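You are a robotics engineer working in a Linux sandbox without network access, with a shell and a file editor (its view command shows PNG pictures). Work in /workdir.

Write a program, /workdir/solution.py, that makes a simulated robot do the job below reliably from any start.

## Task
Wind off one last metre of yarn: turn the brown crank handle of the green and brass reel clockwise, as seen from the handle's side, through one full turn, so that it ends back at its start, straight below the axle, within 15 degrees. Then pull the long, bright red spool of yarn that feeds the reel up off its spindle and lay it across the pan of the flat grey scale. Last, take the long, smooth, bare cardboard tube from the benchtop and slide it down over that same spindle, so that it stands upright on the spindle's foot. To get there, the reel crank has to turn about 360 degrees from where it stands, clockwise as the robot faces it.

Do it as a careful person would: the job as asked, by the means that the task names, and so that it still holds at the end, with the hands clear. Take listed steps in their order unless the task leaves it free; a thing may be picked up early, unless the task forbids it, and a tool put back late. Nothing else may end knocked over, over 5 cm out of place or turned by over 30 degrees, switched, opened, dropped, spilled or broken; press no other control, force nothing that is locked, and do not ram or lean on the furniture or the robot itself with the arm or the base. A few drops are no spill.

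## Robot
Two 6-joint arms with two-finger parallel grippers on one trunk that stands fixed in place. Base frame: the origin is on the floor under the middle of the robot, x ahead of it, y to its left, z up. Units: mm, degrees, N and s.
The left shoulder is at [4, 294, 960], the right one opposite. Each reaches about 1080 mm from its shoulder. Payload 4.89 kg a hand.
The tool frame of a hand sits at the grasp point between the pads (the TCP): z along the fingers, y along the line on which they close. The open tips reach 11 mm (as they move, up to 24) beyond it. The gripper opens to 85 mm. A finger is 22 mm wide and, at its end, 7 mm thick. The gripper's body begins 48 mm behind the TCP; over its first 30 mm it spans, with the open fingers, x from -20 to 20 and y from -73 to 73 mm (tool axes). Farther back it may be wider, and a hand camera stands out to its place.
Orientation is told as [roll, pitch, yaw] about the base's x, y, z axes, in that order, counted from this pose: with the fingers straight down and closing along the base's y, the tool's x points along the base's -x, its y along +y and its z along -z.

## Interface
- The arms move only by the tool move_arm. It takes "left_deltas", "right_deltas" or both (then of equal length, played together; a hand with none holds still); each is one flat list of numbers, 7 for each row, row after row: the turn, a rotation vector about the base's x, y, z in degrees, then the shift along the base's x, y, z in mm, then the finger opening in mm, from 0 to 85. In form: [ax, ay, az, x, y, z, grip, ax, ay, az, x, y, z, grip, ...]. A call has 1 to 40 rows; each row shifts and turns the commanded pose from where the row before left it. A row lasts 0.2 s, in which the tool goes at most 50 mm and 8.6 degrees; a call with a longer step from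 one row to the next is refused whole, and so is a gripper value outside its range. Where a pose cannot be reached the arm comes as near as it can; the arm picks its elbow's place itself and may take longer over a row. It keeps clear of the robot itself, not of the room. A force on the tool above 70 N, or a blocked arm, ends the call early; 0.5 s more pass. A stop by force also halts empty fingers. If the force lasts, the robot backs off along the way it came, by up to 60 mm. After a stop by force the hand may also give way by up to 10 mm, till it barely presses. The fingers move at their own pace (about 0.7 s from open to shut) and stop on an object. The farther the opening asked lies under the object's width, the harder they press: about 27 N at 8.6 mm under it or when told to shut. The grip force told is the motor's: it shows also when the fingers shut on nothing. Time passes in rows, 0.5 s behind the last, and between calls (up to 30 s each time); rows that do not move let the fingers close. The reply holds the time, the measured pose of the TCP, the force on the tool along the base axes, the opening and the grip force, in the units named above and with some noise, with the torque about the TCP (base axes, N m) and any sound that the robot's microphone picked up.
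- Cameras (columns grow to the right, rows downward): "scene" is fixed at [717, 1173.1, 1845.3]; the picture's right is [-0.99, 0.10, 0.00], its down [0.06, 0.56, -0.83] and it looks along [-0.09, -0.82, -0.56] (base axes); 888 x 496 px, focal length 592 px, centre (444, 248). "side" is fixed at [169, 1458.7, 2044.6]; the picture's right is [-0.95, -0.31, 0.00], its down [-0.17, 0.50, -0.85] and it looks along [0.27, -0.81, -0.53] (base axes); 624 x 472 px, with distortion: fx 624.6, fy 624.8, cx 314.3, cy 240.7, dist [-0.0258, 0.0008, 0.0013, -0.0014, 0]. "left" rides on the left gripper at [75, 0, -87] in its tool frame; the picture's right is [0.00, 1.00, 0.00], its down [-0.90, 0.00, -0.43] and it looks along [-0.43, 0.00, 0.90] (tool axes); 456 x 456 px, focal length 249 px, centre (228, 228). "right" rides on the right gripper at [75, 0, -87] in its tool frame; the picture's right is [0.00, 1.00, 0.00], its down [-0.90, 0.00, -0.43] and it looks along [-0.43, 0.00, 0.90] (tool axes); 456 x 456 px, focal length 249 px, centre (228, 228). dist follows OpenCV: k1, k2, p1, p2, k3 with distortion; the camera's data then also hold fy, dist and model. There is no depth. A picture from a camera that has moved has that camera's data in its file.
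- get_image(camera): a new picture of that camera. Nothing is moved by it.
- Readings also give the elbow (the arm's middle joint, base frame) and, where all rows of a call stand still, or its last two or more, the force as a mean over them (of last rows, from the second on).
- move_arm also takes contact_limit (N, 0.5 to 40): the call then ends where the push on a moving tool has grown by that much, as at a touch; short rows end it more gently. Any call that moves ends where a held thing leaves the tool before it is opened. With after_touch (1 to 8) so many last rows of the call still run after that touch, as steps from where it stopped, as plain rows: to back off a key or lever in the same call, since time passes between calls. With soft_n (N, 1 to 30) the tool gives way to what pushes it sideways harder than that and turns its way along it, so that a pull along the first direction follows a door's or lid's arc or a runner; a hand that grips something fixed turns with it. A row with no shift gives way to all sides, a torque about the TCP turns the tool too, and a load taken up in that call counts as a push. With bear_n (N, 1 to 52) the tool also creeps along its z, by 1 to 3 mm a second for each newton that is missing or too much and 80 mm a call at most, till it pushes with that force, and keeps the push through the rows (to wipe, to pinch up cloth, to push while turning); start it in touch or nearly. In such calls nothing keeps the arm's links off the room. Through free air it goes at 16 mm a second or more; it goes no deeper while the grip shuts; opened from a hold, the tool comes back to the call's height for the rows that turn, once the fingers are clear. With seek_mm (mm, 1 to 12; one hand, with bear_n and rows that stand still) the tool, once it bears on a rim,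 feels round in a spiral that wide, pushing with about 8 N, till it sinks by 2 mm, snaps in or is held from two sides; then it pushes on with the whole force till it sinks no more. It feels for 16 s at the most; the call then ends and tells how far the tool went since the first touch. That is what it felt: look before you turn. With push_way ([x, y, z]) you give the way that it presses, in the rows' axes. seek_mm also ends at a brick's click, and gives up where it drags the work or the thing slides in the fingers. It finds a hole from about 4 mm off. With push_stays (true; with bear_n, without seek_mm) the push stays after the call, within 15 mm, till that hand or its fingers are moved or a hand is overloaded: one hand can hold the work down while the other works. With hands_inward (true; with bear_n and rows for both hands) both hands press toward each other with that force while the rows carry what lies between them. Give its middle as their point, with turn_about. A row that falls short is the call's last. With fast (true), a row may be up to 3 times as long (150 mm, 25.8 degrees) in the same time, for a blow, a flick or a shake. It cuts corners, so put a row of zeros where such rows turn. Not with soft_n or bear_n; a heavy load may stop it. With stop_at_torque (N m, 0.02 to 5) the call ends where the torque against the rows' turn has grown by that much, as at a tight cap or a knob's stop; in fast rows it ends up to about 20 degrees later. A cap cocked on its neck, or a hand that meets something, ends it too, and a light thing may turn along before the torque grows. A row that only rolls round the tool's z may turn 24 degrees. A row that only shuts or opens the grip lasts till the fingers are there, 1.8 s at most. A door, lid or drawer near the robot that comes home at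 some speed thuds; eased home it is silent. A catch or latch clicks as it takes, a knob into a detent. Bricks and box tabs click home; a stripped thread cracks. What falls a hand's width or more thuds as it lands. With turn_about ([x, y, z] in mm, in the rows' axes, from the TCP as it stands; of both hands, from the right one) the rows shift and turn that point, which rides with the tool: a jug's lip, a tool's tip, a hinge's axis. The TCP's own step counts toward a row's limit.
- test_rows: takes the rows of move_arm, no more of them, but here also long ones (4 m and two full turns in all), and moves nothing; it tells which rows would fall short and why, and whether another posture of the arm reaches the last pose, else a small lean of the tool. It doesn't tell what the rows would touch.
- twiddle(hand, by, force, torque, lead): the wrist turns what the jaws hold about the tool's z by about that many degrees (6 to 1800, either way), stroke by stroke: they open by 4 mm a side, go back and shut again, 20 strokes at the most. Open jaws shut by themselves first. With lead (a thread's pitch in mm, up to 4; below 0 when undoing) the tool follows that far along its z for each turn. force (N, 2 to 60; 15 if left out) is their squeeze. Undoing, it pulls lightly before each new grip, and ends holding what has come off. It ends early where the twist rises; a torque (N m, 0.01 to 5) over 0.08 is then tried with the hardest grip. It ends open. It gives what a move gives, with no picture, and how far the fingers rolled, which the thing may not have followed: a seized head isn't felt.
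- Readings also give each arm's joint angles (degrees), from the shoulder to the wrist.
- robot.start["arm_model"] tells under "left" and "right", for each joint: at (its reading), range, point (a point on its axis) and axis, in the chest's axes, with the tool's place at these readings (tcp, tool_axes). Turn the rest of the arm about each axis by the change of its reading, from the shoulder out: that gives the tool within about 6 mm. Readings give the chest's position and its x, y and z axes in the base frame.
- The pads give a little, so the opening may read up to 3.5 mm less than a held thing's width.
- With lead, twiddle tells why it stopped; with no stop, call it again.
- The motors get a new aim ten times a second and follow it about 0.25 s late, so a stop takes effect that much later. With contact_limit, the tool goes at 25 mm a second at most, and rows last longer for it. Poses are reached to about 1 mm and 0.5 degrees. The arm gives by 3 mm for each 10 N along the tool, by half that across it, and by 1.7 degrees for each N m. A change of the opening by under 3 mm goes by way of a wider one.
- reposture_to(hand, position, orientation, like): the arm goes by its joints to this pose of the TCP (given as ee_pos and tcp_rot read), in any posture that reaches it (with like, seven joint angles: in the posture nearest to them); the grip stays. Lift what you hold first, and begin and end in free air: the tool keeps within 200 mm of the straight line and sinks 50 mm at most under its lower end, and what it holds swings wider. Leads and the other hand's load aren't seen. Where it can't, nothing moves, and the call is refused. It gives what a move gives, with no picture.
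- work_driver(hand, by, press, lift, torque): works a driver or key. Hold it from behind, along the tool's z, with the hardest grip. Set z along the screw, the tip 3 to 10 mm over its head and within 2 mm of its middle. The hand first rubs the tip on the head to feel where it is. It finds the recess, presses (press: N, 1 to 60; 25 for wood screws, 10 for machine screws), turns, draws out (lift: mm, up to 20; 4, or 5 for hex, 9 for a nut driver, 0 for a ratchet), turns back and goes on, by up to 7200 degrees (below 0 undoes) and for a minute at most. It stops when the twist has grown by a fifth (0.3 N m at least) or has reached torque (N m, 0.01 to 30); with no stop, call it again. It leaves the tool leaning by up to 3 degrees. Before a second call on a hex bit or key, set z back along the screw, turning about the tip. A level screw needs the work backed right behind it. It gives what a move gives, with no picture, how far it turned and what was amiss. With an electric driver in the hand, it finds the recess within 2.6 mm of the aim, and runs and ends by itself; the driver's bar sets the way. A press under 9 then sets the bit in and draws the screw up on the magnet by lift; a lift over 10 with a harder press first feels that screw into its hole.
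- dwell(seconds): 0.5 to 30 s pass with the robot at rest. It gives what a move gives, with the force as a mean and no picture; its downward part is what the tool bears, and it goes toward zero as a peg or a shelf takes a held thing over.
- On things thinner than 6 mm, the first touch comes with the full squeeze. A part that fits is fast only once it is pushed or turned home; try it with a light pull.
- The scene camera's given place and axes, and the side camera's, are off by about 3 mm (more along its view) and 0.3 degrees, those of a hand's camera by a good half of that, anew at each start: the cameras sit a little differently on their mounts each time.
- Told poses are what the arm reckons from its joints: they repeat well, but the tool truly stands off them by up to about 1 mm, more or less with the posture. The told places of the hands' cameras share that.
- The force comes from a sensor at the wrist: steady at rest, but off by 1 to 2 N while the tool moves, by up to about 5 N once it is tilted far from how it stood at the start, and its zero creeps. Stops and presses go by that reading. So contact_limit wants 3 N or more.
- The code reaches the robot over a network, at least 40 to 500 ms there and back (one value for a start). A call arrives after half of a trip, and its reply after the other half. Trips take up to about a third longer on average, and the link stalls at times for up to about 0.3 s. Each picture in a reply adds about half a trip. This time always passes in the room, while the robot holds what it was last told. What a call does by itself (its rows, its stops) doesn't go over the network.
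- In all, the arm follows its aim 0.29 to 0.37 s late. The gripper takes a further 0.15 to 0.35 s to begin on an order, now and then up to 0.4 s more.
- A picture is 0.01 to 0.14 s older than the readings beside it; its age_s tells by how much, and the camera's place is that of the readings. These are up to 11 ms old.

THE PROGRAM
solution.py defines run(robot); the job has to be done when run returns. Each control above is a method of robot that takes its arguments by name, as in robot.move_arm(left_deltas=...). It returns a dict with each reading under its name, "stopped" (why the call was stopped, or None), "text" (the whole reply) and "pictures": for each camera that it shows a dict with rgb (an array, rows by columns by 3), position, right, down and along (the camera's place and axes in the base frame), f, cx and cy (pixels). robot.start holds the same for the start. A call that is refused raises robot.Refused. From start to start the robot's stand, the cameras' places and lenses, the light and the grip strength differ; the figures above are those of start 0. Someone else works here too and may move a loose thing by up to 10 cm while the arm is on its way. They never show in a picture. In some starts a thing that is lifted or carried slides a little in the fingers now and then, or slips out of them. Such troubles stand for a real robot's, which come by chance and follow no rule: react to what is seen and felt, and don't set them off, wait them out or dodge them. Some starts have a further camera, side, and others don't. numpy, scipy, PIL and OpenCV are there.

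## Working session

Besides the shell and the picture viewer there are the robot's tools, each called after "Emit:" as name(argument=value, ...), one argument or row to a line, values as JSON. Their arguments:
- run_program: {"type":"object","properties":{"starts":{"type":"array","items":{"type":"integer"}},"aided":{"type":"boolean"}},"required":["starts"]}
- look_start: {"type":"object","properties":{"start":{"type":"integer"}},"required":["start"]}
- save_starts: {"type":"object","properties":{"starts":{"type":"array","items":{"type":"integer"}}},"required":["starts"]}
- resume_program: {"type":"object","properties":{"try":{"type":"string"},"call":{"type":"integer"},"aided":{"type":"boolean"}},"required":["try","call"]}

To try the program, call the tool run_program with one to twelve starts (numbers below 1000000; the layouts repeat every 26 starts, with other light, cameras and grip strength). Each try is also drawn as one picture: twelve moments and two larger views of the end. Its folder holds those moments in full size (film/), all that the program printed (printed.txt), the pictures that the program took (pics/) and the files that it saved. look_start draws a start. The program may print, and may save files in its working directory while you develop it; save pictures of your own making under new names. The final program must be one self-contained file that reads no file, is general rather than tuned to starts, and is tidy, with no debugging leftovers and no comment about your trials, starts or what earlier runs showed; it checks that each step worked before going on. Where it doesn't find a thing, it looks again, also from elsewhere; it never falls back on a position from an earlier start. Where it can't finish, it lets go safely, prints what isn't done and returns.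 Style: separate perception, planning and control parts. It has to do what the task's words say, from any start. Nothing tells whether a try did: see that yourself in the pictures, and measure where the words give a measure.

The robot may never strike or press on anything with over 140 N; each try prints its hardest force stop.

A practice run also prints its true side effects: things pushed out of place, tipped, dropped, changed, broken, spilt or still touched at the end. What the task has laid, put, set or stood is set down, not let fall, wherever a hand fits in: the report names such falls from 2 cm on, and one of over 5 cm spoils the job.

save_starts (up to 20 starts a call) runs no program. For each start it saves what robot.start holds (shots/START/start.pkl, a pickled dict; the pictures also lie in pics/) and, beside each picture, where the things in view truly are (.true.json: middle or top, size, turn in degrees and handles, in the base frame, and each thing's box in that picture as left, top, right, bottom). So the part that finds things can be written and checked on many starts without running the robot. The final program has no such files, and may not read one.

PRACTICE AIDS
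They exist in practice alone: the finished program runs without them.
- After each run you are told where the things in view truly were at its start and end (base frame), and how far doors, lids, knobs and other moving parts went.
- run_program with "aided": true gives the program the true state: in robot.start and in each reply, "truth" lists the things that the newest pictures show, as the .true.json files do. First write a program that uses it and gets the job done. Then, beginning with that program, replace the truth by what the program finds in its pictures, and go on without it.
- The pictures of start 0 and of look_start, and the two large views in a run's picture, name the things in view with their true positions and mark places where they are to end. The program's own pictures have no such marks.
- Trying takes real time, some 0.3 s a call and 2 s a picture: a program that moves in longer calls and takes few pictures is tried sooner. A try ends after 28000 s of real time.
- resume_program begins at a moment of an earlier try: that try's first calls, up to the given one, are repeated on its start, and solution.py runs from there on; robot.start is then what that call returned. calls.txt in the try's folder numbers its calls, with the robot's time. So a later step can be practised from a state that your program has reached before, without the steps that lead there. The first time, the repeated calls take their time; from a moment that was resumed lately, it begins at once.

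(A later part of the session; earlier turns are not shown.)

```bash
        rows = self.rows(way, stride, 8.0)
        for first in range(0, len(rows), 40):
            self.reading = self.robot.move_arm(**self.deltas(rows[first:first + 40]), **options)
            if self.reading["stopped"]:
                break
        through = not self.reading["stopped"] and alike(self.pose, way[-1], 25.0, 6.0)
        self.aim = way[-1] if through else self.pose
        if self.thing and (self.gap < self.thing.gaps[0] or "left the tool" in (self.reading["stopped"] or "")):
            raise Slipped
        return through

    def glide(self, way, opening=None, **options):
        """Moves along a way in free air. Tells whether it arrived."""
        arrived = self.push(way, opening, **options) and alike(self.pose, way[-1], 6.0, 2.5)
        self.aim = self.pose
        return arrived

    def touch_down(self, goal, beyond, limit):
        """Sinks to a pose and gently on until something bears. Tells how far above the pose that was."""
        near = shifted(goal, 12 * UP)
        if self.pose.point[2] < near.point[2] or self.push([near], stride=8.0, contact_limit=limit + 3):
            self.push([shifted(goal, -beyond * UP)], stride=2.2, contact_limit=limit)
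        return self.pose.point[2] - goal.point[2]

    def grip(self, thing, rod, opening=0.0):
        """Shuts the fingers on a rod. Tells whether they hold it."""
        self.push([self.aim], opening)
        if thing.gaps[0] < self.gap < thing.gaps[1]:
            self.thing, self.hold = thing, in_hand(rod, self.pose)
        return self.thing is not None

    def release(self, opening):
        self.thing = self.hold = None
        self.push([self.aim], opening)


class Job:
    """The steps of the job. Each looks before it acts and checks what came of it."""

    def __init__(self, robot):
        self.left, self.right = Arm(robot, "left"), Arm(robot, "right")
        self.reel = self.pan = None
        self.last_seen = {}

    # Getting about and looking

    def travel(self, arm, goal, opening=None, then=()):
        """Takes a clear way to a pose, if the poses that are to follow are in reach too. Tells whether it arrived."""
        if alike(arm.pose, goal, 1.5, 0.7) and opening in (None, arm.opening):
            return not then or arm.reaches(list(then))
        for way in self.reel.ways(arm.aim, goal, arm.hold):
            if arm.reaches(way + list(then)):
                return arm.glide(way, opening)
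        return False

    def rest(self, arm):
        return self.travel(arm, REST[arm.side], OPEN)

    def views_of_watcher(self):
        """Views of the right hand's camera from one place after another."""
        return (self.right.look() for pose in self.reel.watch_poses() if self.travel(self.right, pose, OPEN))

    def search(self, name, find, near):
        """Looks for a thing from several sides near a place, and then all along the bench."""
        self.rest(self.right)
        poses = [] if near is None else list(viewpoints(near))
        for left in (350, 50, 600, -250):
            poses += list(viewpoints(np.array([self.reel.foot[0] - 120, left, self.reel.bench])))[2::2]
        for pose in poses:
            found = self.travel(self.left, pose) and find(self.left.look())
            if found:
                return found
        raise Failure(f"the {name} was not found")

    def search_lying(self, thing):
        height = self.reel.bench + thing.radius + 6
        near = self.last_seen.get(thing.name)
        return self.search(thing.name, lambda view: find_lying([view], thing.lying, height),
                           None if near is None else level(near) + height * UP)

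    def pan_in(self, view, spool=None):
        """Finds the pan in a view, with the spool in the hand or at the given place."""
        if self.left.thing is SPOOL:
            view = without_spool(view, self.left.rod, self.held_shape())
        elif spool:
            view = without_spool(view, spool)
        return find_pan([view], self.reel.bench + SCALE_HEIGHT, self.pan)

    def search_pan(self):
        return self.search("scale", self.pan_in, self.pan and self.pan.centre)

    def held_shape(self):
        arm = self.left
        return arm.thing.raised.squashed(arm.pose.axes[:, 1], arm.gap) if arm.thing.soft else arm.thing.raised

    def measure_hold(self):
        """Sees with both cameras how the rod sits in the left hand now, and gives their views."""
        arm = self.left
        for watched in self.views_of_watcher():
            views = [arm.look(), watched]
            rod = find_held(views, self.held_shape(), arm.pose, arm.rod)
            if rod:
                arm.hold = in_hand(rod, arm.pose)
                return views
        raise Failure(f"the {arm.thing.name} can't be seen in the hand")

    def see_on_spindle(self, thing, tries):
        """Looks with both hands for a rod that stands on the spindle."""
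        poses = [backed(pose, 110) for pose in self.reel.standing_poses(slanted_hold(3.0))]
        for _, watched in zip(range(tries), self.views_of_watcher()):
            if any(self.travel(self.left, pose, OPEN) for pose in poses):
                rod = find_among([self.left.look(), watched], thing.raised, around(self.reel.on_spindle().centre, 20),
                                 UP, [0.02 * AHEAD, 0.02 * LEFT])
                if rod:
                    return rod
        return None

    def survey(self):
        for poses in SURVEYS:
            views = [arm.look() for arm in (self.left, self.right) if arm.glide([poses[arm.side]])]
            spool = len(views) == 2 and find_standing_spool(views)
            heading = find_reel_heading(views, lower_end(spool)) if spool else None
            if heading is not None:
                self.reel = Reel(lower_end(spool), heading)
                self.pan = self.pan_in(views[0])
                tube = find_lying(views, TUBE.lying, self.reel.bench + TUBE.radius)
                self.last_seen[TUBE.name] = tube and tube.centre
                return
        raise Failure("the reel with its spool was not found")

    # The crank

    def see_handle(self, about, places):
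        for poses in self.reel.handle_viewpoints(about):
            views = [self.right.look() for pose in poses if self.travel(self.right, pose, OPEN)]
            handle = len(views) == 2 and find_among(views, HANDLE, places, self.reel.axle)
            if handle:
                return handle.centre
        raise Failure("the crank's handle was not found")

    def crank(self, lowest, angle):
        """Works the crank on toward a full turn, stroke by stroke. Tells the angle up to which that went well."""
        arm = self.right
        for number, (arc, end) in enumerate(self.reel.crank_strokes(lowest, angle)):
            if number == 0:
                if not self.travel(arm, backed(arc[0], 80), 45.0, then=arc):
                    raise Failure("the crank's handle is out of reach")
                ready = arm.push(arc[:1], stride=10.0, contact_limit=12)
            else:
                ready = arm.push(arc[:1])
            turned = ready and arm.push(arc[:1], 16.0) and arm.gap > 18.5 and arm.push(arc[1:]) and arm.gap > 18.5
            arm.release(40.0)
            if not turned:
                break
            angle = end
        arm.glide([backed(arm.aim, 80)])
        return angle

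    def turn_crank(self):
        reel = self.reel
        guess = reel.place(HANDLE_FROM_FOOT)
        lowest = self.see_handle(guess, around(guess, 28))
        reel.heading = (bearing(lowest - reel.foot) - bearing(HANDLE_FROM_FOOT) + 180) % 360 - 180
        angle = 0.0
        for _ in range(4):
            angle = self.crank(lowest, angle)
            places = np.array([reel.handle_at(lowest, angle + more) for more in range(-45, 121, 3)])
            angle = reel.crank_angle(lowest, self.see_handle(reel.handle_at(lowest, angle), places), angle)
            if abs(angle - 360) < 7:
                return
        raise Failure(f"the crank stands at {angle:.0f} degrees")

    # Picking up

    def hover_to_grasp(self, thing, rod, spent):
        """Goes above the best grasp that is free, in reach and not yet spent, and gives it."""
        for grasp in lying_grasps(thing, rod):
            pose = grasp_pose(thing, rod, grasp)
            if grasp not in spent and self.reel.room_left(pose) > 0 and self.travel(
                    self.left, shifted(pose, 70 * UP), thing.opening, then=[pose]):
                return grasp
        raise Failure(f"the {thing.name} lies where the hand can't grip it")

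    def roll_off_board(self, rod):
        """With a fingertip that has landed on the board's edge, draws a rod that lies against it into the open."""
        arm, offset = self.left, self.reel.off_board(rod.centre)
        if 0 < length(offset) < 45:
            across = np.cross(UP, rod.axis)
            above = shifted(arm.aim, 1.5 * UP)
            arm.push([above, shifted(above, 35 * across * np.sign(across @ offset))], stride=3.0, contact_limit=10)
        return 0 < length(offset) < 45

    def pick_up(self, thing):
        """Finds a rod wherever it lies and lifts it. It looks once more just before it grips."""
        arm, rod, spent = self.left, None, []
        for _ in range(10):
            rod = rod or self.search_lying(thing)
            self.last_seen[thing.name] = rod.centre
            grasp = self.hover_to_grasp(thing, rod, spent)
            planned = grasp_pose(thing, rod, grasp)
            rod = find_lying([arm.look()], thing.lying, rod.centre[2], doubt=0.5)
            pose = rod and grasp_pose(thing, rod, grasp)
            if not rod or not alike(pose, planned, 20.0, 8.0):
                continue
            arm.glide([shifted(pose, 45 * UP)])
            sinking = fingertip_depth(28.0, grasp.lean) + 1.0 - fingertip_depth(thing.opening, grasp.lean)
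            if arm.touch_down(shifted(pose, -sinking * UP), 15.0, 4) < 13:
                arm.push([shifted(arm.aim, sinking * UP)])
                if arm.grip(thing, rod._replace(centre=rod.centre + (arm.pose.point - pose.point)[2] * UP)):
                    arm.glide([shifted(arm.aim, 110 * UP)], stride=25.0)
                    return
                arm.release(thing.opening)
            elif not self.roll_off_board(rod):
                spent.append(grasp)
            arm.glide([shifted(arm.aim, 70 * UP)])
            rod = None
        raise Failure(f"the {thing.name} could not be gripped")

    def draw_back(self):
        """Opens the left hand and takes it away from whatever is between the fingers."""
        arm = self.left
        arm.release(60.0)
        upright = arm.pose.axes[2, 2] > -0.7
        arm.glide([backed(arm.aim, 110) if upright else shifted(arm.aim, 70 * UP)], stride=25.0)

    def recover(self, thing):
        """After a slip, finds out whether the rod has come down on the spindle; if not it lies near."""
        self.last_seen[thing.name] = self.left.pose.point
        by_spindle = length(level(self.left.pose.point - self.reel.foot)) < 60
        self.draw_back()
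        self.reel.loaded = self.reel.loaded or by_spindle
        if by_spindle:
            self.reel.loaded = self.see_on_spindle(thing, 1) is not None

    # The spool

    def pull_spool(self):
        """Draws the spool off the spindle; the grip is light at first, since a hard one pinches it on."""
        arm, reel = self.left, self.reel
        spool = self.see_on_spindle(SPOOL, 3)
        if spool is None:
            raise Failure("the spool was not found on the spindle")
        reel.foot = spool.centre - ROD_HALF * UP
        pose = hand_for(reel.on_spindle(), slanted_hold(3.0), heading_of(arm.pose))
        if not (arm.glide([backed(pose, 60)]) and arm.push([pose], stride=10.0, contact_limit=10)
                and arm.grip(SPOOL, reel.on_spindle(), 35.0)):
            return self.draw_back()
        pulled = (arm.push([shifted(pose, 60 * UP)], stride=8.0)
                  and arm.push([shifted(pose, (SPINDLE_HEIGHT + 40) * UP)], 29.0, stride=15.0))
        for _ in range(3 if pulled else 0):
            self.measure_hold()
            clearance = lower_end(arm.rod)[2] - reel.foot[2] - SPINDLE_HEIGHT
            if clearance > 20:
                arm.push([arm.aim], 0.0)
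                reel.loaded = False
                return None
            arm.push([shifted(arm.aim, (40 - clearance) * UP)], stride=10.0)
        return self.put_down()

    def hover_over_pan(self, spent):
        """Goes above the best pose for laying that is in reach and not yet spent, and gives it with its number."""
        arm = self.left
        for number, pose in enumerate(laying_poses(self.pan, arm.hold)):
            hover = shifted(pose, 60 * UP)
            first = hover if alike(arm.pose, hover, 150.0, 30.0) else high_over(pose)
            if number not in spent and self.travel(arm, first, then=[hover, pose]) and self.travel(arm, hover):
                return number, pose
        raise Failure("the scale is out of reach")

    def lay_spool(self):
        """Carries the spool to the scale, looks how both are now, and sets it down."""
        arm, spent = self.left, []
        for _ in range(6):
            _, planned = self.hover_over_pan(spent)
            own, watched = self.measure_hold()
            self.pan = self.pan_in(own) or self.pan_in(watched) or self.search_pan()
            number, pose = self.hover_over_pan(spent)
            if not alike(pose, planned, 25.0, 10.0):
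                continue
            arm.glide([shifted(pose, 30 * UP)])
            height = arm.touch_down(pose, 13.0, 4)
            if -11 < height < 9:
                self.last_seen[SPOOL.name] = arm.rod.centre
                self.draw_back()
                return
            if height > 0:
                spent.append(number)
            arm.glide([shifted(pose, 60 * UP)])
        raise Failure("the spool could not be set down on the pan")

    def spool_is_on_pan(self):
        height = self.reel.bench + SCALE_HEIGHT + SPOOL_RADIUS
        for pose in list(viewpoints(self.pan.centre))[:3]:
            view = self.travel(self.left, pose, OPEN) and self.left.look()
            spool = view and find_lying([view], SPOOL.lying, height)
            pan = spool and self.pan_in(view, spool)
            if pan:
                self.pan, self.last_seen[SPOOL.name] = pan, spool.centre
                return lies_on_pan(spool, pan)
        return False

    def weigh_spool(self, on_spindle=True):
        self.pan = self.pan or self.search_pan()
        for _ in range(6):
            try:
                if on_spindle and self.reel.loaded:
                    self.pull_spool()
                else:
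                    self.pick_up(SPOOL)
                if self.left.thing is None:
                    continue
                self.lay_spool()
                if self.spool_is_on_pan():
                    return
            except Slipped:
                self.recover(SPOOL)
        raise Failure("the spool does not lie on the pan")

    # The tube

    def hover_over_spindle(self, clearance):
        """Brings the held rod upright above the spindle's tip, and gives the pose in which it would stand."""
        for pose in self.reel.standing_poses(self.left.hold):
            if self.travel(self.left, shifted(pose, (SPINDLE_HEIGHT + clearance) * UP), then=[pose]):
                return pose
        raise Failure("the spindle is out of reach")

    def slide_tube_on(self):
        """Lowers the tube over the spindle, and lets go once both cameras show it down on the foot."""
        arm, reel = self.left, self.reel
        for _ in range(5):
            self.hover_over_spindle(55.0)
            self.measure_hold()
            self.hover_over_spindle(25.0)
            for _ in range(4):
                arm.touch_down(hand_for(reel.on_spindle(), arm.hold, heading_of(arm.pose)), 15.0, 6)
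                self.measure_hold()
                if not reel.is_threaded(arm.rod):
                    break
                if lower_end(arm.rod)[2] - reel.foot[2] < 9:
                    reel.loaded = True
                    return self.draw_back()
                arm.push([shifted(arm.aim, -level(lower_end(arm.rod) - reel.foot))], stride=2.0)
            lift = reel.foot[2] + SPINDLE_HEIGHT + 40 - lower_end(arm.rod)[2]
            arm.glide([shifted(arm.aim, max(lift, 10.0) * UP)], stride=12.0)
        raise Failure("the tube does not go down over the spindle")

    def mount_tube(self):
        reel = self.reel
        for _ in range(5):
            try:
                self.pick_up(TUBE)
                self.slide_tube_on()
            except Slipped:
                self.recover(TUBE)
            tube = reel.loaded and self.see_on_spindle(TUBE, 3)
            if tube and reel.is_threaded(tube) and lower_end(tube)[2] - reel.foot[2] < 10:
                return
            if tube:
                raise Failure("the tube stands, but not on the spindle's foot")
            reel.loaded = False
        raise Failure("the tube does not stand on the spindle")

    # The end

    def recheck_spool(self):
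        if not self.spool_is_on_pan():
            self.weigh_spool(on_spindle=False)

    def put_down(self):
        """Sets the held rod down: on the spindle if it is on it, else on the bench in front of the reel."""
        arm, reel = self.left, self.reel
        if reel.is_threaded(arm.rod):
            pose = shifted(arm.aim, (reel.foot - lower_end(arm.rod))[2] * UP)
        else:
            spot = reel.place([-265.0, -110.0, arm.thing.radius - FOOT_HEIGHT])
            pose = hand_for(Rod(spot, direction(reel.heading - 90)), arm.hold)
            self.rest(self.right)
            if not self.travel(arm, shifted(pose, 100 * UP)):
                pose = shifted(arm.aim, (reel.bench - arm.aim.point[2]) * UP)
        arm.touch_down(pose, 20.0, 15 if reel.is_threaded(arm.rod) else 5)
        self.draw_back()

    def clear_hands(self):
        try:
            if self.left.thing:
                self.put_down()
        except Slipped:
            self.draw_back()
        if self.reel:
            self.rest(self.right)
            self.rest(self.left)


def run(robot):
    job = Job(robot)
    steps = [("find the reel", job.survey),
             ("turn the crank through a full turn", job.turn_crank),
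             ("lay the spool across the scale's pan", job.weigh_spool),
             ("stand the tube on the spindle", job.mount_tube),
             ("see that the spool still lies on the pan", job.recheck_spool)]
    try:
        while steps:
            steps[0][1]()
            steps.pop(0)
    except (Failure, robot.Refused) as reason:
        print(f"Stopped, because {reason}. Not done: {'; '.join(name for name, _ in steps)}.")
    job.clear_hands()
E
cat > footer.py <<'E'


# ---- dev logging
import traceback
_LOG=[];_T=[None]
def _r(x):
    if isinstance(x,(Pose,)): return f"P{np.round(x.point).astype(int).tolist()}{np.round(Rotation.from_matrix(x.axes@np.diag([-1.,1,-1])).as_euler('xyz',degrees=True)).astype(int).tolist()}"
    if isinstance(x,Rod): return f"Rod{np.round(x.centre,1).tolist()}{np.round(x.axis,3).tolist()}"
    if isinstance(x,np.ndarray): return str(np.round(x,1).tolist())
    if isinstance(x,(float,np.floating)): return f'{x:.1f}'
    return str(x)[:60]
def _log(*a): _LOG.append(' '.join(_r(x) if not isinstance(x,str) else x for x in a))
_tr=trusted
def trusted(shape,fits,seen):
    import sys
    p=_tr(shape,fits,seen);_log('   fit',sys._getframe(1).f_code.co_name,p,' '.join(f'{f.quality:.2f}/{f.seen:.2f}' for f in sorted(fits,key=lambda f:-f.score)[:4]));return p
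_push=Arm.push
def _p(self,way,opening=None,stride=45.,**o):
    import sys
    f=sys._getframe(1);names=[]
    while f.f_code.co_name not in('run','_run') and len(names)<3: names.append(f.f_code.co_name);f=f.f_back
    try: return _push(self,way,opening,stride,**o)
    finally:
        r=self.reading;s=self.side
        _log(f"{r['clock']:.0f}",s[0],'<'.join(names),len(way),way[-1],'d',self.pose.point-way[-1].point,'F',np.array(r[s+'_ft_force']),'gap',self.gap,(r['stopped'] or '')[:70],*[x[:80] for x in r['text'].split('\n') if 'sound' in x or 'thud' in x])
Arm.push=_p
_reach=Arm.reaches
def _re(self,way):
    ok=_reach(self,way)
    if not ok: _log('   unreachable',self.side,*way)
    return ok
Arm.reaches=_re
class _Proxy:
    def __init__(s,r): s.r=r;s.start=r.start;s.Refused=r.Refused;s.move_arm=r.move_arm;s.test_rows=r.test_rows;s.n=0
    def get_image(s,**k):
        r=s.r.get_image(**k)
        _log('   pic',k['camera'],*[f"{t['name'][-4:]}{t['centre']}y{t['yaw']}t{t.get('tilt')}" for t in r.get('truth',[]) if t['name'] in('threaded madder yarn cop','empty paper tube','yarn scale')]);return r
_run=run
def run(robot):
    try: _run(_Proxy(robot))
    finally: open('out.txt','w').write('\n'.join(_LOG))
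E
cat > build.sh <<'E'
#!/bin/bash
cd /workdir/dev; cat perc.py plan.py ctrl.py > core.py; cat core.py "$@" > ../solution.py; python3 -c "import sys; sys.path.insert(0,'..'); import solution; print('ok')"; rm -rf ../__pycache__
E
chmod +x build.sh; ./build.sh footer.py; wc -l core.py
```

```text
ok
1110 core.py
```

Emit:
run_program(
  starts=[0],
  aided=true,
)

```text
start 0: the program ran to its end; ended at 160 s after 106 calls; force stops 0; side effects: none; picture: runs/010_start0/film.png
truly, at the start (base frame, mm): reel crank middle [827.0, -370.0, 1079.0], turned to 0.0 degrees (shut 0.0, open 360.0); threaded madder yarn cop middle [850.0, -40.0, 1018.0], turned -90.0 degrees; yarn scale pan top [808.0, 351.0, 868.0], turned -86.0 degrees; empty paper tube middle [650.0, -90.0, 864.0], turned 90.0 degrees; wrap reel middle [850.0, -255.0, 1045.0], turned -90.0 degrees
truly, at the end (base frame, mm): reel crank middle [827.0, -370.0, 1079.0], turned to 359.1 degrees (shut 0.0, open 360.0); threaded madder yarn cop middle [811.0, 351.0, 894.0], turned -131.0 degrees; yarn scale pan top [808.0, 351.0, 868.0], turned -86.0 degrees; empty paper tube middle [849.0, -41.0, 1018.0], turned -40.0 degrees; wrap reel middle [850.0, -255.0, 1045.0], turned -90.0 degrees
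truly, parts that move: reel crank turns from 0 (shut) to 360 (open) degrees: 0 at the start, -0.4 to 359.1 on the way, 359.1 at the end; left bench drawer slides from 0 (shut) to 330 (open) mm: 0 at the start, 0 to 0 on the way, 0 at the end; metre pointer turns from 0 (shut) to 360 (open) degrees: 0 at the start, 0 to 9 on the way, 9 at the end; stapler arm turns from 0 (shut) to 9 (open) degrees: -0 at the start, -0 to -0 on the way, -0 at the end; lint roller drum turns from 0 (shut) to 360 (open) degrees: -0 at the start, -0 to -0 on the way, -0 at the end; yarn scale tare button slides from 0 (shut) to 2 (open) mm: -0 at the start, -0 to -0 on the way, -0 at the end
```

```bash
cd /workdir; ls; ls dev; cat runs/010_start0/out.txt | head -150
```

```text
dev
pics
runs
shots
solution.py
start0
a.png
b.png
build.sh
collect1.py
collect2.py
common.py
core.py
ctrl.py
data.py
footer.py
kin.py
lib0.py
perc.py
plan.py
prof.py
show.py
stats.py
t1.py
t2.py
t3.py
t4.py
t5.py
2 l glide<survey 1 P[380, 170, 1330][0, -35, 0] d [-0.2, 0.3, 0.0] F [-2.0, 2.3, -0.7] gap 85.3 
   pic left  cop[850.0, -40.0, 1018.0]y-90.0t0 tube[650.0, -90.0, 864.0]y90.0t90
4 r glide<survey 1 P[380, -200, 1330][0, -35, 0] d [0.3, -0.4, 0.4] F [-0.3, 0.6, -0.3] gap 85.3 
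   pic right  cop[850.0, -40.0, 1018.0]y-90.0t0 tube[650.0, -90.0, 864.0]y90.0t90
   fit find_standing_spool Rod[852.2, -42.7, 1019.3][0.0, 0.0, 1.0] 0.82/1.90 0.82/1.90 0.32/1.30 0.04/0.05
   fit find_pan Rod[793.4, 346.5, 869.3][0.998, 0.07, 0.0] 0.79/1.00 0.42/1.00
   fit find_lying Rod[655.5, -92.6, 863.6][-0.006, -1.0, 0.0] 0.63/2.00 0.63/2.00 0.61/2.00 0.61/2.00
11 r glide<travel<see_handle 1 P[561, -360, 1138][0, -30, -2] d [-0.2, 0.0, 0.1] F [0.2, 0.5, -0.1] gap 85.3 
   pic right  cop[850.0, -40.0, 1018.0]y-90.0t0 tube[650.0, -90.0, 864.0]y90.0t90
13 r glide<travel<see_handle 1 P[565, -270, 1088][0, -30, -42] d [-0.0, 1.1, -0.0] F [0.5, -0.2, 0.3] gap 85.3 
   pic right  cop[850.0, -40.0, 1018.0]y-90.0t0 tube[650.0, -90.0, 864.0]y90.0t90
   fit find_among Rod[641.7, -370.6, 1017.1][0.999, -0.044, 0.0] 0.64/2.00
16 r glide<travel<crank 1 P[581, -334, 1053][-57, -33, 40] d [0.4, -0.4, -0.1] F [0.7, 0.7, -0.1] gap 45.4 
20 r crank<turn_crank 1 P[642, -371, 1017][-57, -33, 40] d [-0.1, 0.0, 0.4] F [0.0, 0.1, 0.0] gap 45.4 
22 r crank<turn_crank 1 P[642, -371, 1017][-57, -33, 40] d [-0.1, 0.1, -0.1] F [0.0, 0.2, 0.0] gap 22.0 
26 r crank<turn_crank 15 P[642, -303, 1085][57, -33, -41] d [-0.5, 0.9, 0.5] F [-3.5, 1.6, -1.6] gap 22.0 
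28 r release<crank<turn_crank 1 P[642, -303, 1085][57, -33, -41] d [-0.1, 0.2, 0.1] F [0.0, -0.9, -0.8] gap 39.6 
31 r crank<turn_crank 1 P[642, -303, 1085][-57, -33, 40] d [0.0, 0.0, -0.3] F [0.1, 0.0, 0.3] gap 39.6 
33 r crank<turn_crank 1 P[642, -303, 1085][-57, -33, 40] d [-0.2, 0.2, -0.1] F [0.7, 0.6, -0.4] gap 22.0 
37 r crank<turn_crank 15 P[642, -371, 1153][57, -33, -41] d [0.4, 0.4, 0.0] F [2.5, 0.5, -1.5] gap 22.0 
38 r release<crank<turn_crank 1 P[642, -371, 1153][57, -33, -41] d [0.4, 0.3, 0.0] F [-0.2, -0.3, -0.3] gap 39.6 
42 r crank<turn_crank 1 P[642, -371, 1153][-57, -33, 40] d [-0.1, -0.3, -0.1] F [0.9, 0.5, 0.1] gap 39.6 
43 r crank<turn_crank 1 P[642, -371, 1153][-57, -33, 40] d [-0.1, -0.4, 0.0] F [0.5, 0.1, 0.5] gap 22.0 
47 r crank<turn_crank 15 P[641, -439, 1085][57, -33, -41] d [0.7, 0.7, 0.5] F [0.3, 0.1, 2.3] gap 22.0 
49 r release<crank<turn_crank 1 P[641, -439, 1085][57, -33, -41] d [0.6, 0.3, -0.2] F [-0.5, -0.8, 0.0] gap 40.0 
52 r crank<turn_crank 1 P[641, -439, 1085][-57, -33, 40] d [-0.2, 0.1, 0.1] F [0.3, 0.1, 0.6] gap 39.6 
54 r crank<turn_crank 1 P[641, -439, 1085][-57, -33, 40] d [-0.2, 0.5, -0.1] F [0.1, 1.2, 0.5] gap 22.0 
58 r crank<turn_crank 15 P[642, -371, 1017][57, -33, -41] d [-0.9, -0.6, 0.0] F [-2.5, -1.8, -0.2] gap 22.0 
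60 r release<crank<turn_crank 1 P[642, -371, 1017][57, -33, -41] d [-0.9, -0.3, 0.0] F [-0.1, -0.7, -0.4] gap 40.0 
61 r glide<crank<turn_crank 1 P[580, -406, 1053][57, -33, -41] d [0.5, 0.4, 0.2] F [0.5, -0.4, -1.1] gap 40.0 
64 r glide<travel<see_handle 1 P[572, -370, 1137][0, -30, -1] d [-0.3, -0.3, -0.5] F [0.3, -0.3, -0.4] gap 85.3 
   pic right  cop[850.0, -40.0, 1018.0]y-90.0t0 tube[650.0, -90.0, 864.0]y90.0t90
66 r glide<travel<see_handle 1 P[573, -280, 1087][0, -30, -41] d [-0.4, -0.8, -0.4] F [1.0, 0.0, 0.3] gap 85.3 
   pic right  cop[850.0, -40.0, 1018.0]y-90.0t0 tube[650.0, -90.0, 864.0]y90.0t90
   fit find_among Rod[641.4, -372.0, 1017.1][1.0, -0.01, 0.0] 0.65/2.00
69 r glide<travel<<genexpr> 1 P[580, -290, 1251][0, -40, 39] d [0.5, 0.4, 1.3] F [0.1, -0.5, -1.6] gap 85.3 
   pic right  cop[850.0, -40.0, 1018.0]y-90.0t0 tube[650.0, -90.0, 864.0]y90.0t90
73 l glide<travel<<genexpr> 1 P[768, 7, 1062][0, -60, -31] d [-0.2, -0.0, -0.5] F [-2.8, 3.3, -1.4] gap 85.3 
   pic left  cop[850.0, -40.0, 1018.0]y-90.0t0 tube[650.0, -90.0, 864.0]y90.0t90 cale[790.0, 350.0, 859.0]y-86.0t0
   fit find_among Rod[850.9, -42.9, 1020.5][0.002, -0.002, 1.0] 0.79/2.00
75 l glide<pull_spool<weigh_spool 1 P[804, -15, 1039][0, -60, -31] d [-0.7, -0.1, -0.0] F [-2.0, 3.9, -0.9] gap 85.3 
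78 l pull_spool<weigh_spool 1 P[848, -41, 1009][0, -60, -31] d [0.7, -0.4, -0.2] F [-2.3, 3.6, -2.1] gap 85.3 
80 l grip<pull_spool<weigh_spool 1 P[848, -41, 1009][0, -60, -31] d [1.3, 1.6, 0.9] F [-1.4, 8.0, -0.5] gap 40.7 
82 l pull_spool<weigh_spool 1 P[848, -41, 1069][0, -60, -31] d [2.2, 0.7, -6.4] F [0.8, 6.3, -13.4] gap 39.6 
84 l pull_spool<weigh_spool 1 P[848, -41, 1162][0, -60, -31] d [0.1, 0.2, 0.4] F [-2.3, 3.8, -4.0] gap 35.3 
86 r glide<travel<<genexpr> 1 P[578, -290, 1253][0, -40, 39] d [-0.1, -0.0, -0.4] F [0.2, -0.7, -0.2] gap 85.3 
   pic right  cop[850.0, -43.0, 1169.0]y-90.0t1 tube[650.0, -90.0, 864.0]y90.0t90
   pic left  cop[850.0, -43.0, 1169.0]y-90.0t1 tube[650.0, -90.0, 864.0]y90.0t90
   fit find_held Rod[851.5, -45.3, 1171.3][-0.015, 0.004, 1.0] 0.73/1.40
88 l pull_spool<weigh_spool 1 P[848, -41, 1162][0, -60, -31] d [0.4, 0.2, -0.0] F [-1.6, 4.1, -3.7] gap 33.5 
91 l glide<travel<hover_over_pan 1 P[745, 355, 1070][0, 0, -39] d [0.4, 0.2, 0.9] F [0.1, 0.2, -1.5] gap 33.5 
93 l glide<travel<hover_over_pan 1 P[805, 355, 960][0, 31, -39] d [0.3, -0.2, -0.1] F [2.0, -2.6, 0.5] gap 33.5 
   pic right  cop[812.0, 350.0, 957.0]y-129.0t90 tube[650.0, -90.0, 864.0]y90.0t90 cale[790.0, 350.0, 859.0]y-86.0t0
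   pic left  cop[812.0, 350.0, 957.0]y-129.0t90 tube[650.0, -90.0, 864.0]y90.0t90 cale[790.0, 350.0, 859.0]y-86.0t0
   fit find_held Rod[812.7, 347.4, 956.1][0.777, -0.629, 0.017] 0.73/1.40
   fit find_pan Rod[793.9, 347.1, 870.5][0.999, 0.044, 0.0] 0.72/0.38 0.17/0.50
96 l glide<travel<hover_over_pan 1 P[805, 356, 959][0, 32, -41] d [-0.4, 0.8, -0.3] F [2.9, -1.4, -0.5] gap 33.5 
96 l glide<lay_spool<weigh_spool 1 P[805, 356, 929][0, 32, -41] d [-0.1, -0.7, 0.3] F [2.2, -1.2, 0.9] gap 33.5 
98 l touch_down<lay_spool<weigh_spool 1 P[805, 356, 911][0, 32, -41] d [0.1, 0.3, -0.1] F [2.3, -1.9, 0.2] gap 33.5 
100 l touch_down<lay_spool<weigh_spool 1 P[805, 356, 886][0, 32, -41] d [1.4, 0.3, 11.0] F [1.6, -2.2, 1.8] gap 33.5 stopped in row 9 (left hand): the force on the tool changed by as much
102 l release<draw_back<lay_spool 1 P[806, 356, 897][0, 32, -41] d [-1.3, 0.1, -0.1] F [1.9, -2.1, 0.6] gap 60.8 
103 l glide<draw_back<lay_spool 1 P[806, 356, 967][0, 32, -41] d [-1.3, 0.0, -0.1] F [2.3, -2.4, 1.1] gap 60.8 
106 l glide<travel<spool_is_on_pan 1 P[796, 348, 1121][0, -10, 0] d [-0.2, 0.2, 0.0] F [0.4, -0.2, -1.0] gap 85.3 
   pic left  cop[811.0, 351.0, 894.0]y-131.0t90 tube[650.0, -90.0, 864.0]y90.0t90 cale[790.0, 350.0, 859.0]y-86.0t0
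   fit find_lying Rod[815.5, 347.7, 892.4][0.755, -0.656, 0.0] 0.83/1.00 0.80/1.00 0.31/1.00 0.31/1.00
   fit find_pan Rod[793.1, 347.6, 870.5][0.998, 0.066, 0.0] 0.80/0.75 0.42/0.62
109 r glide<travel<rest 1 P[400, -450, 1320][0, -30, 20] d [0.3, 1.1, -0.5] F [0.7, 0.7, -0.6] gap 85.3 
112 l glide<travel<search 1 P[640, -93, 1123][0, -10, 0] d [-0.0, -0.9, 1.2] F [0.3, 0.3, -0.2] gap 85.3 
   pic left  cop[811.0, 351.0, 894.0]y-131.0t90 tube[650.0, -90.0, 864.0]y90.0t90
   fit find_lying Rod[654.3, -91.9, 861.9][-0.001, -1.0, 0.0] 0.71/1.00 0.64/1.00 0.56/1.00 0.53/1.00
117 l glide<travel<hover_to_grasp 1 P[654, -80, 945][0, 12, -90] d [0.0, -0.1, -0.2] F [1.2, -0.6, 1.1] gap 44.3 
   pic left  cop[811.0, 351.0, 894.0]y-131.0t90 tube[650.0, -90.0, 864.0]y90.0t90
   fit find_lying Rod[648.8, -91.8, 861.8][0.001, -1.0, 0.0] 0.74/0.90 0.67/0.80 0.62/0.90 0.55/0.80
118 l glide<pick_up<mount_tube 1 P[649, -80, 919][0, 12, -90] d [-0.3, 0.5, -0.1] F [0.8, -1.4, 0.9] gap 44.3 
121 l touch_down<pick_up<mount_tube 1 P[649, -80, 883][0, 12, -90] d [-0.1, -0.3, -0.6] F [1.1, -1.0, -0.2] gap 44.3 
123 l touch_down<pick_up<mount_tube 1 P[649, -80, 856][0, 12, -90] d [0.1, -0.3, 17.4] F [0.7, -1.0, 2.1] gap 44.6 stopped in row 7 (left hand): the force on the tool changed by as much
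124 l pick_up<mount_tube 1 P[649, -80, 877][0, 12, -90] d [-0.2, 0.1, -0.0] F [0.7, -0.4, 0.5] gap 44.6 
126 l grip<pick_up<mount_tube 1 P[649, -80, 877][0, 12, -90] d [-0.1, 0.1, 0.3] F [0.1, -1.4, 1.1] gap 26.6 
128 l glide<pick_up<mount_tube 1 P[649, -80, 987][0, 12, -90] d [-0.1, -0.2, -0.1] F [-0.5, -1.1, -1.2] gap 26.6 
132 l glide<travel<hover_over_spindle 2 P[840, -36, 1177][0, -78, -31] d [-0.6, -1.3, 0.2] F [-1.7, 4.4, -2.6] gap 26.3 
134 r glide<travel<<genexpr> 1 P[578, -290, 1253][0, -40, 39] d [-0.3, -0.2, -0.4] F [0.4, -1.0, -0.3] gap 85.3 
   pic right  cop[811.0, 351.0, 894.0]y-131.0t90 tube[850.0, -43.0, 1187.0]y-40.0t1
   pic left  cop[811.0, 351.0, 894.0]y-131.0t90 tube[850.0, -43.0, 1187.0]y-40.0t1
   fit find_held Rod[850.6, -46.3, 1192.4][0.001, -0.002, 1.0] 0.64/1.35
137 l glide<travel<hover_over_spindle 1 P[839, -34, 1143][-1, -78, -30] d [0.7, 0.5, 0.6] F [-2.4, 3.2, -1.6] gap 26.3 
142 l touch_down<slide_tube_on<mount_tube 1 P[839, -34, 1017][-1, -78, -30] d [0.3, 0.4, 0.1] F [-2.3, 2.6, -1.3] gap 26.3 
145 l touch_down<slide_tube_on<mount_tube 1 P[839, -34, 990][-1, -78, -30] d [0.0, 0.4, 18.2] F [-2.1, 3.8, -0.5] gap 26.3 stopped in row 8 (left hand): the force on the tool changed by as much
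   pic right  cop[811.0, 351.0, 894.0]y-131.0t90 tube[850.0, -40.0, 1018.0]y-40.0t1 cale[790.0, 350.0, 859.0]y-86.0t0
   pic left  cop[811.0, 351.0, 894.0]y-131.0t90 tube[850.0, -40.0, 1018.0]y-40.0t1 cale[790.0, 350.0, 859.0]y-86.0t0
   fit find_held Rod[850.9, -42.7, 1023.7][0.002, 0.006, 1.0] 0.57/1.35
147 l release<draw_back<slide_tube_on 1 P[840, -34, 1008][-2, -78, -29] d [0.5, -0.1, -0.2] F [-2.2, 3.6, -2.3] gap 60.1 
149 l glide<draw_back<slide_tube_on 1 P[747, 21, 1030][-2, -78, -29] d [1.0, 0.2, -0.0] F [-2.3, 3.3, -2.2] gap 60.1 
   pic right  cop[811.0, 351.0, 894.0]y-131.0t90 tube[849.0, -41.0, 1018.0]y-40.0t0 cale[790.0, 350.0, 859.0]y-86.0t0
151 l glide<travel<<genexpr> 1 P[766, 7, 1064][0, -60, -31] d [-0.5, -0.3, -0.6] F [-2.3, 3.4, -2.3] gap 85.3 
   pic left  cop[811.0, 351.0, 894.0]y-131.0t90 tube[849.0, -41.0, 1018.0]y-40.0t0 cale[790.0, 350.0, 859.0]y-86.0t0
   fit find_among Rod[850.4, -42.8, 1019.2][-0.005, 0.003, 1.0] 0.62/1.90
154 l glide<travel<spool_is_on_pan 1 P[795, 349, 1121][0, -10, 0] d [-0.3, 0.1, 0.4] F [-0.2, -0.1, -0.7] gap 85.3 
   pic left  cop[811.0, 351.0, 894.0]y-131.0t90 tube[849.0, -41.0, 1018.0]y-40.0t0 cale[790.0, 350.0, 859.0]y-86.0t0
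   fit find_lying Rod[815.6, 347.6, 892.6][0.755, -0.656, 0.0] 0.83/1.00 0.80/1.00 0.31/1.00 0.30/1.00
   fit find_pan Rod[793.4, 347.5, 870.5][0.998, 0.068, 0.0] 0.80/0.75 0.40/0.62
157 r glide<travel<rest 1 P[400, -450, 1320][0, -30, 20] d [-0.1, 0.8, 0.2] F [-0.2, 0.7, -0.5] gap 85.3 
160 l glide<travel<rest 1 P[400, 320, 1300][0, -20, 0] d [0.1, -1.0, -0.3] F [0.6, 1.0, -1.0] gap 85.3 
```

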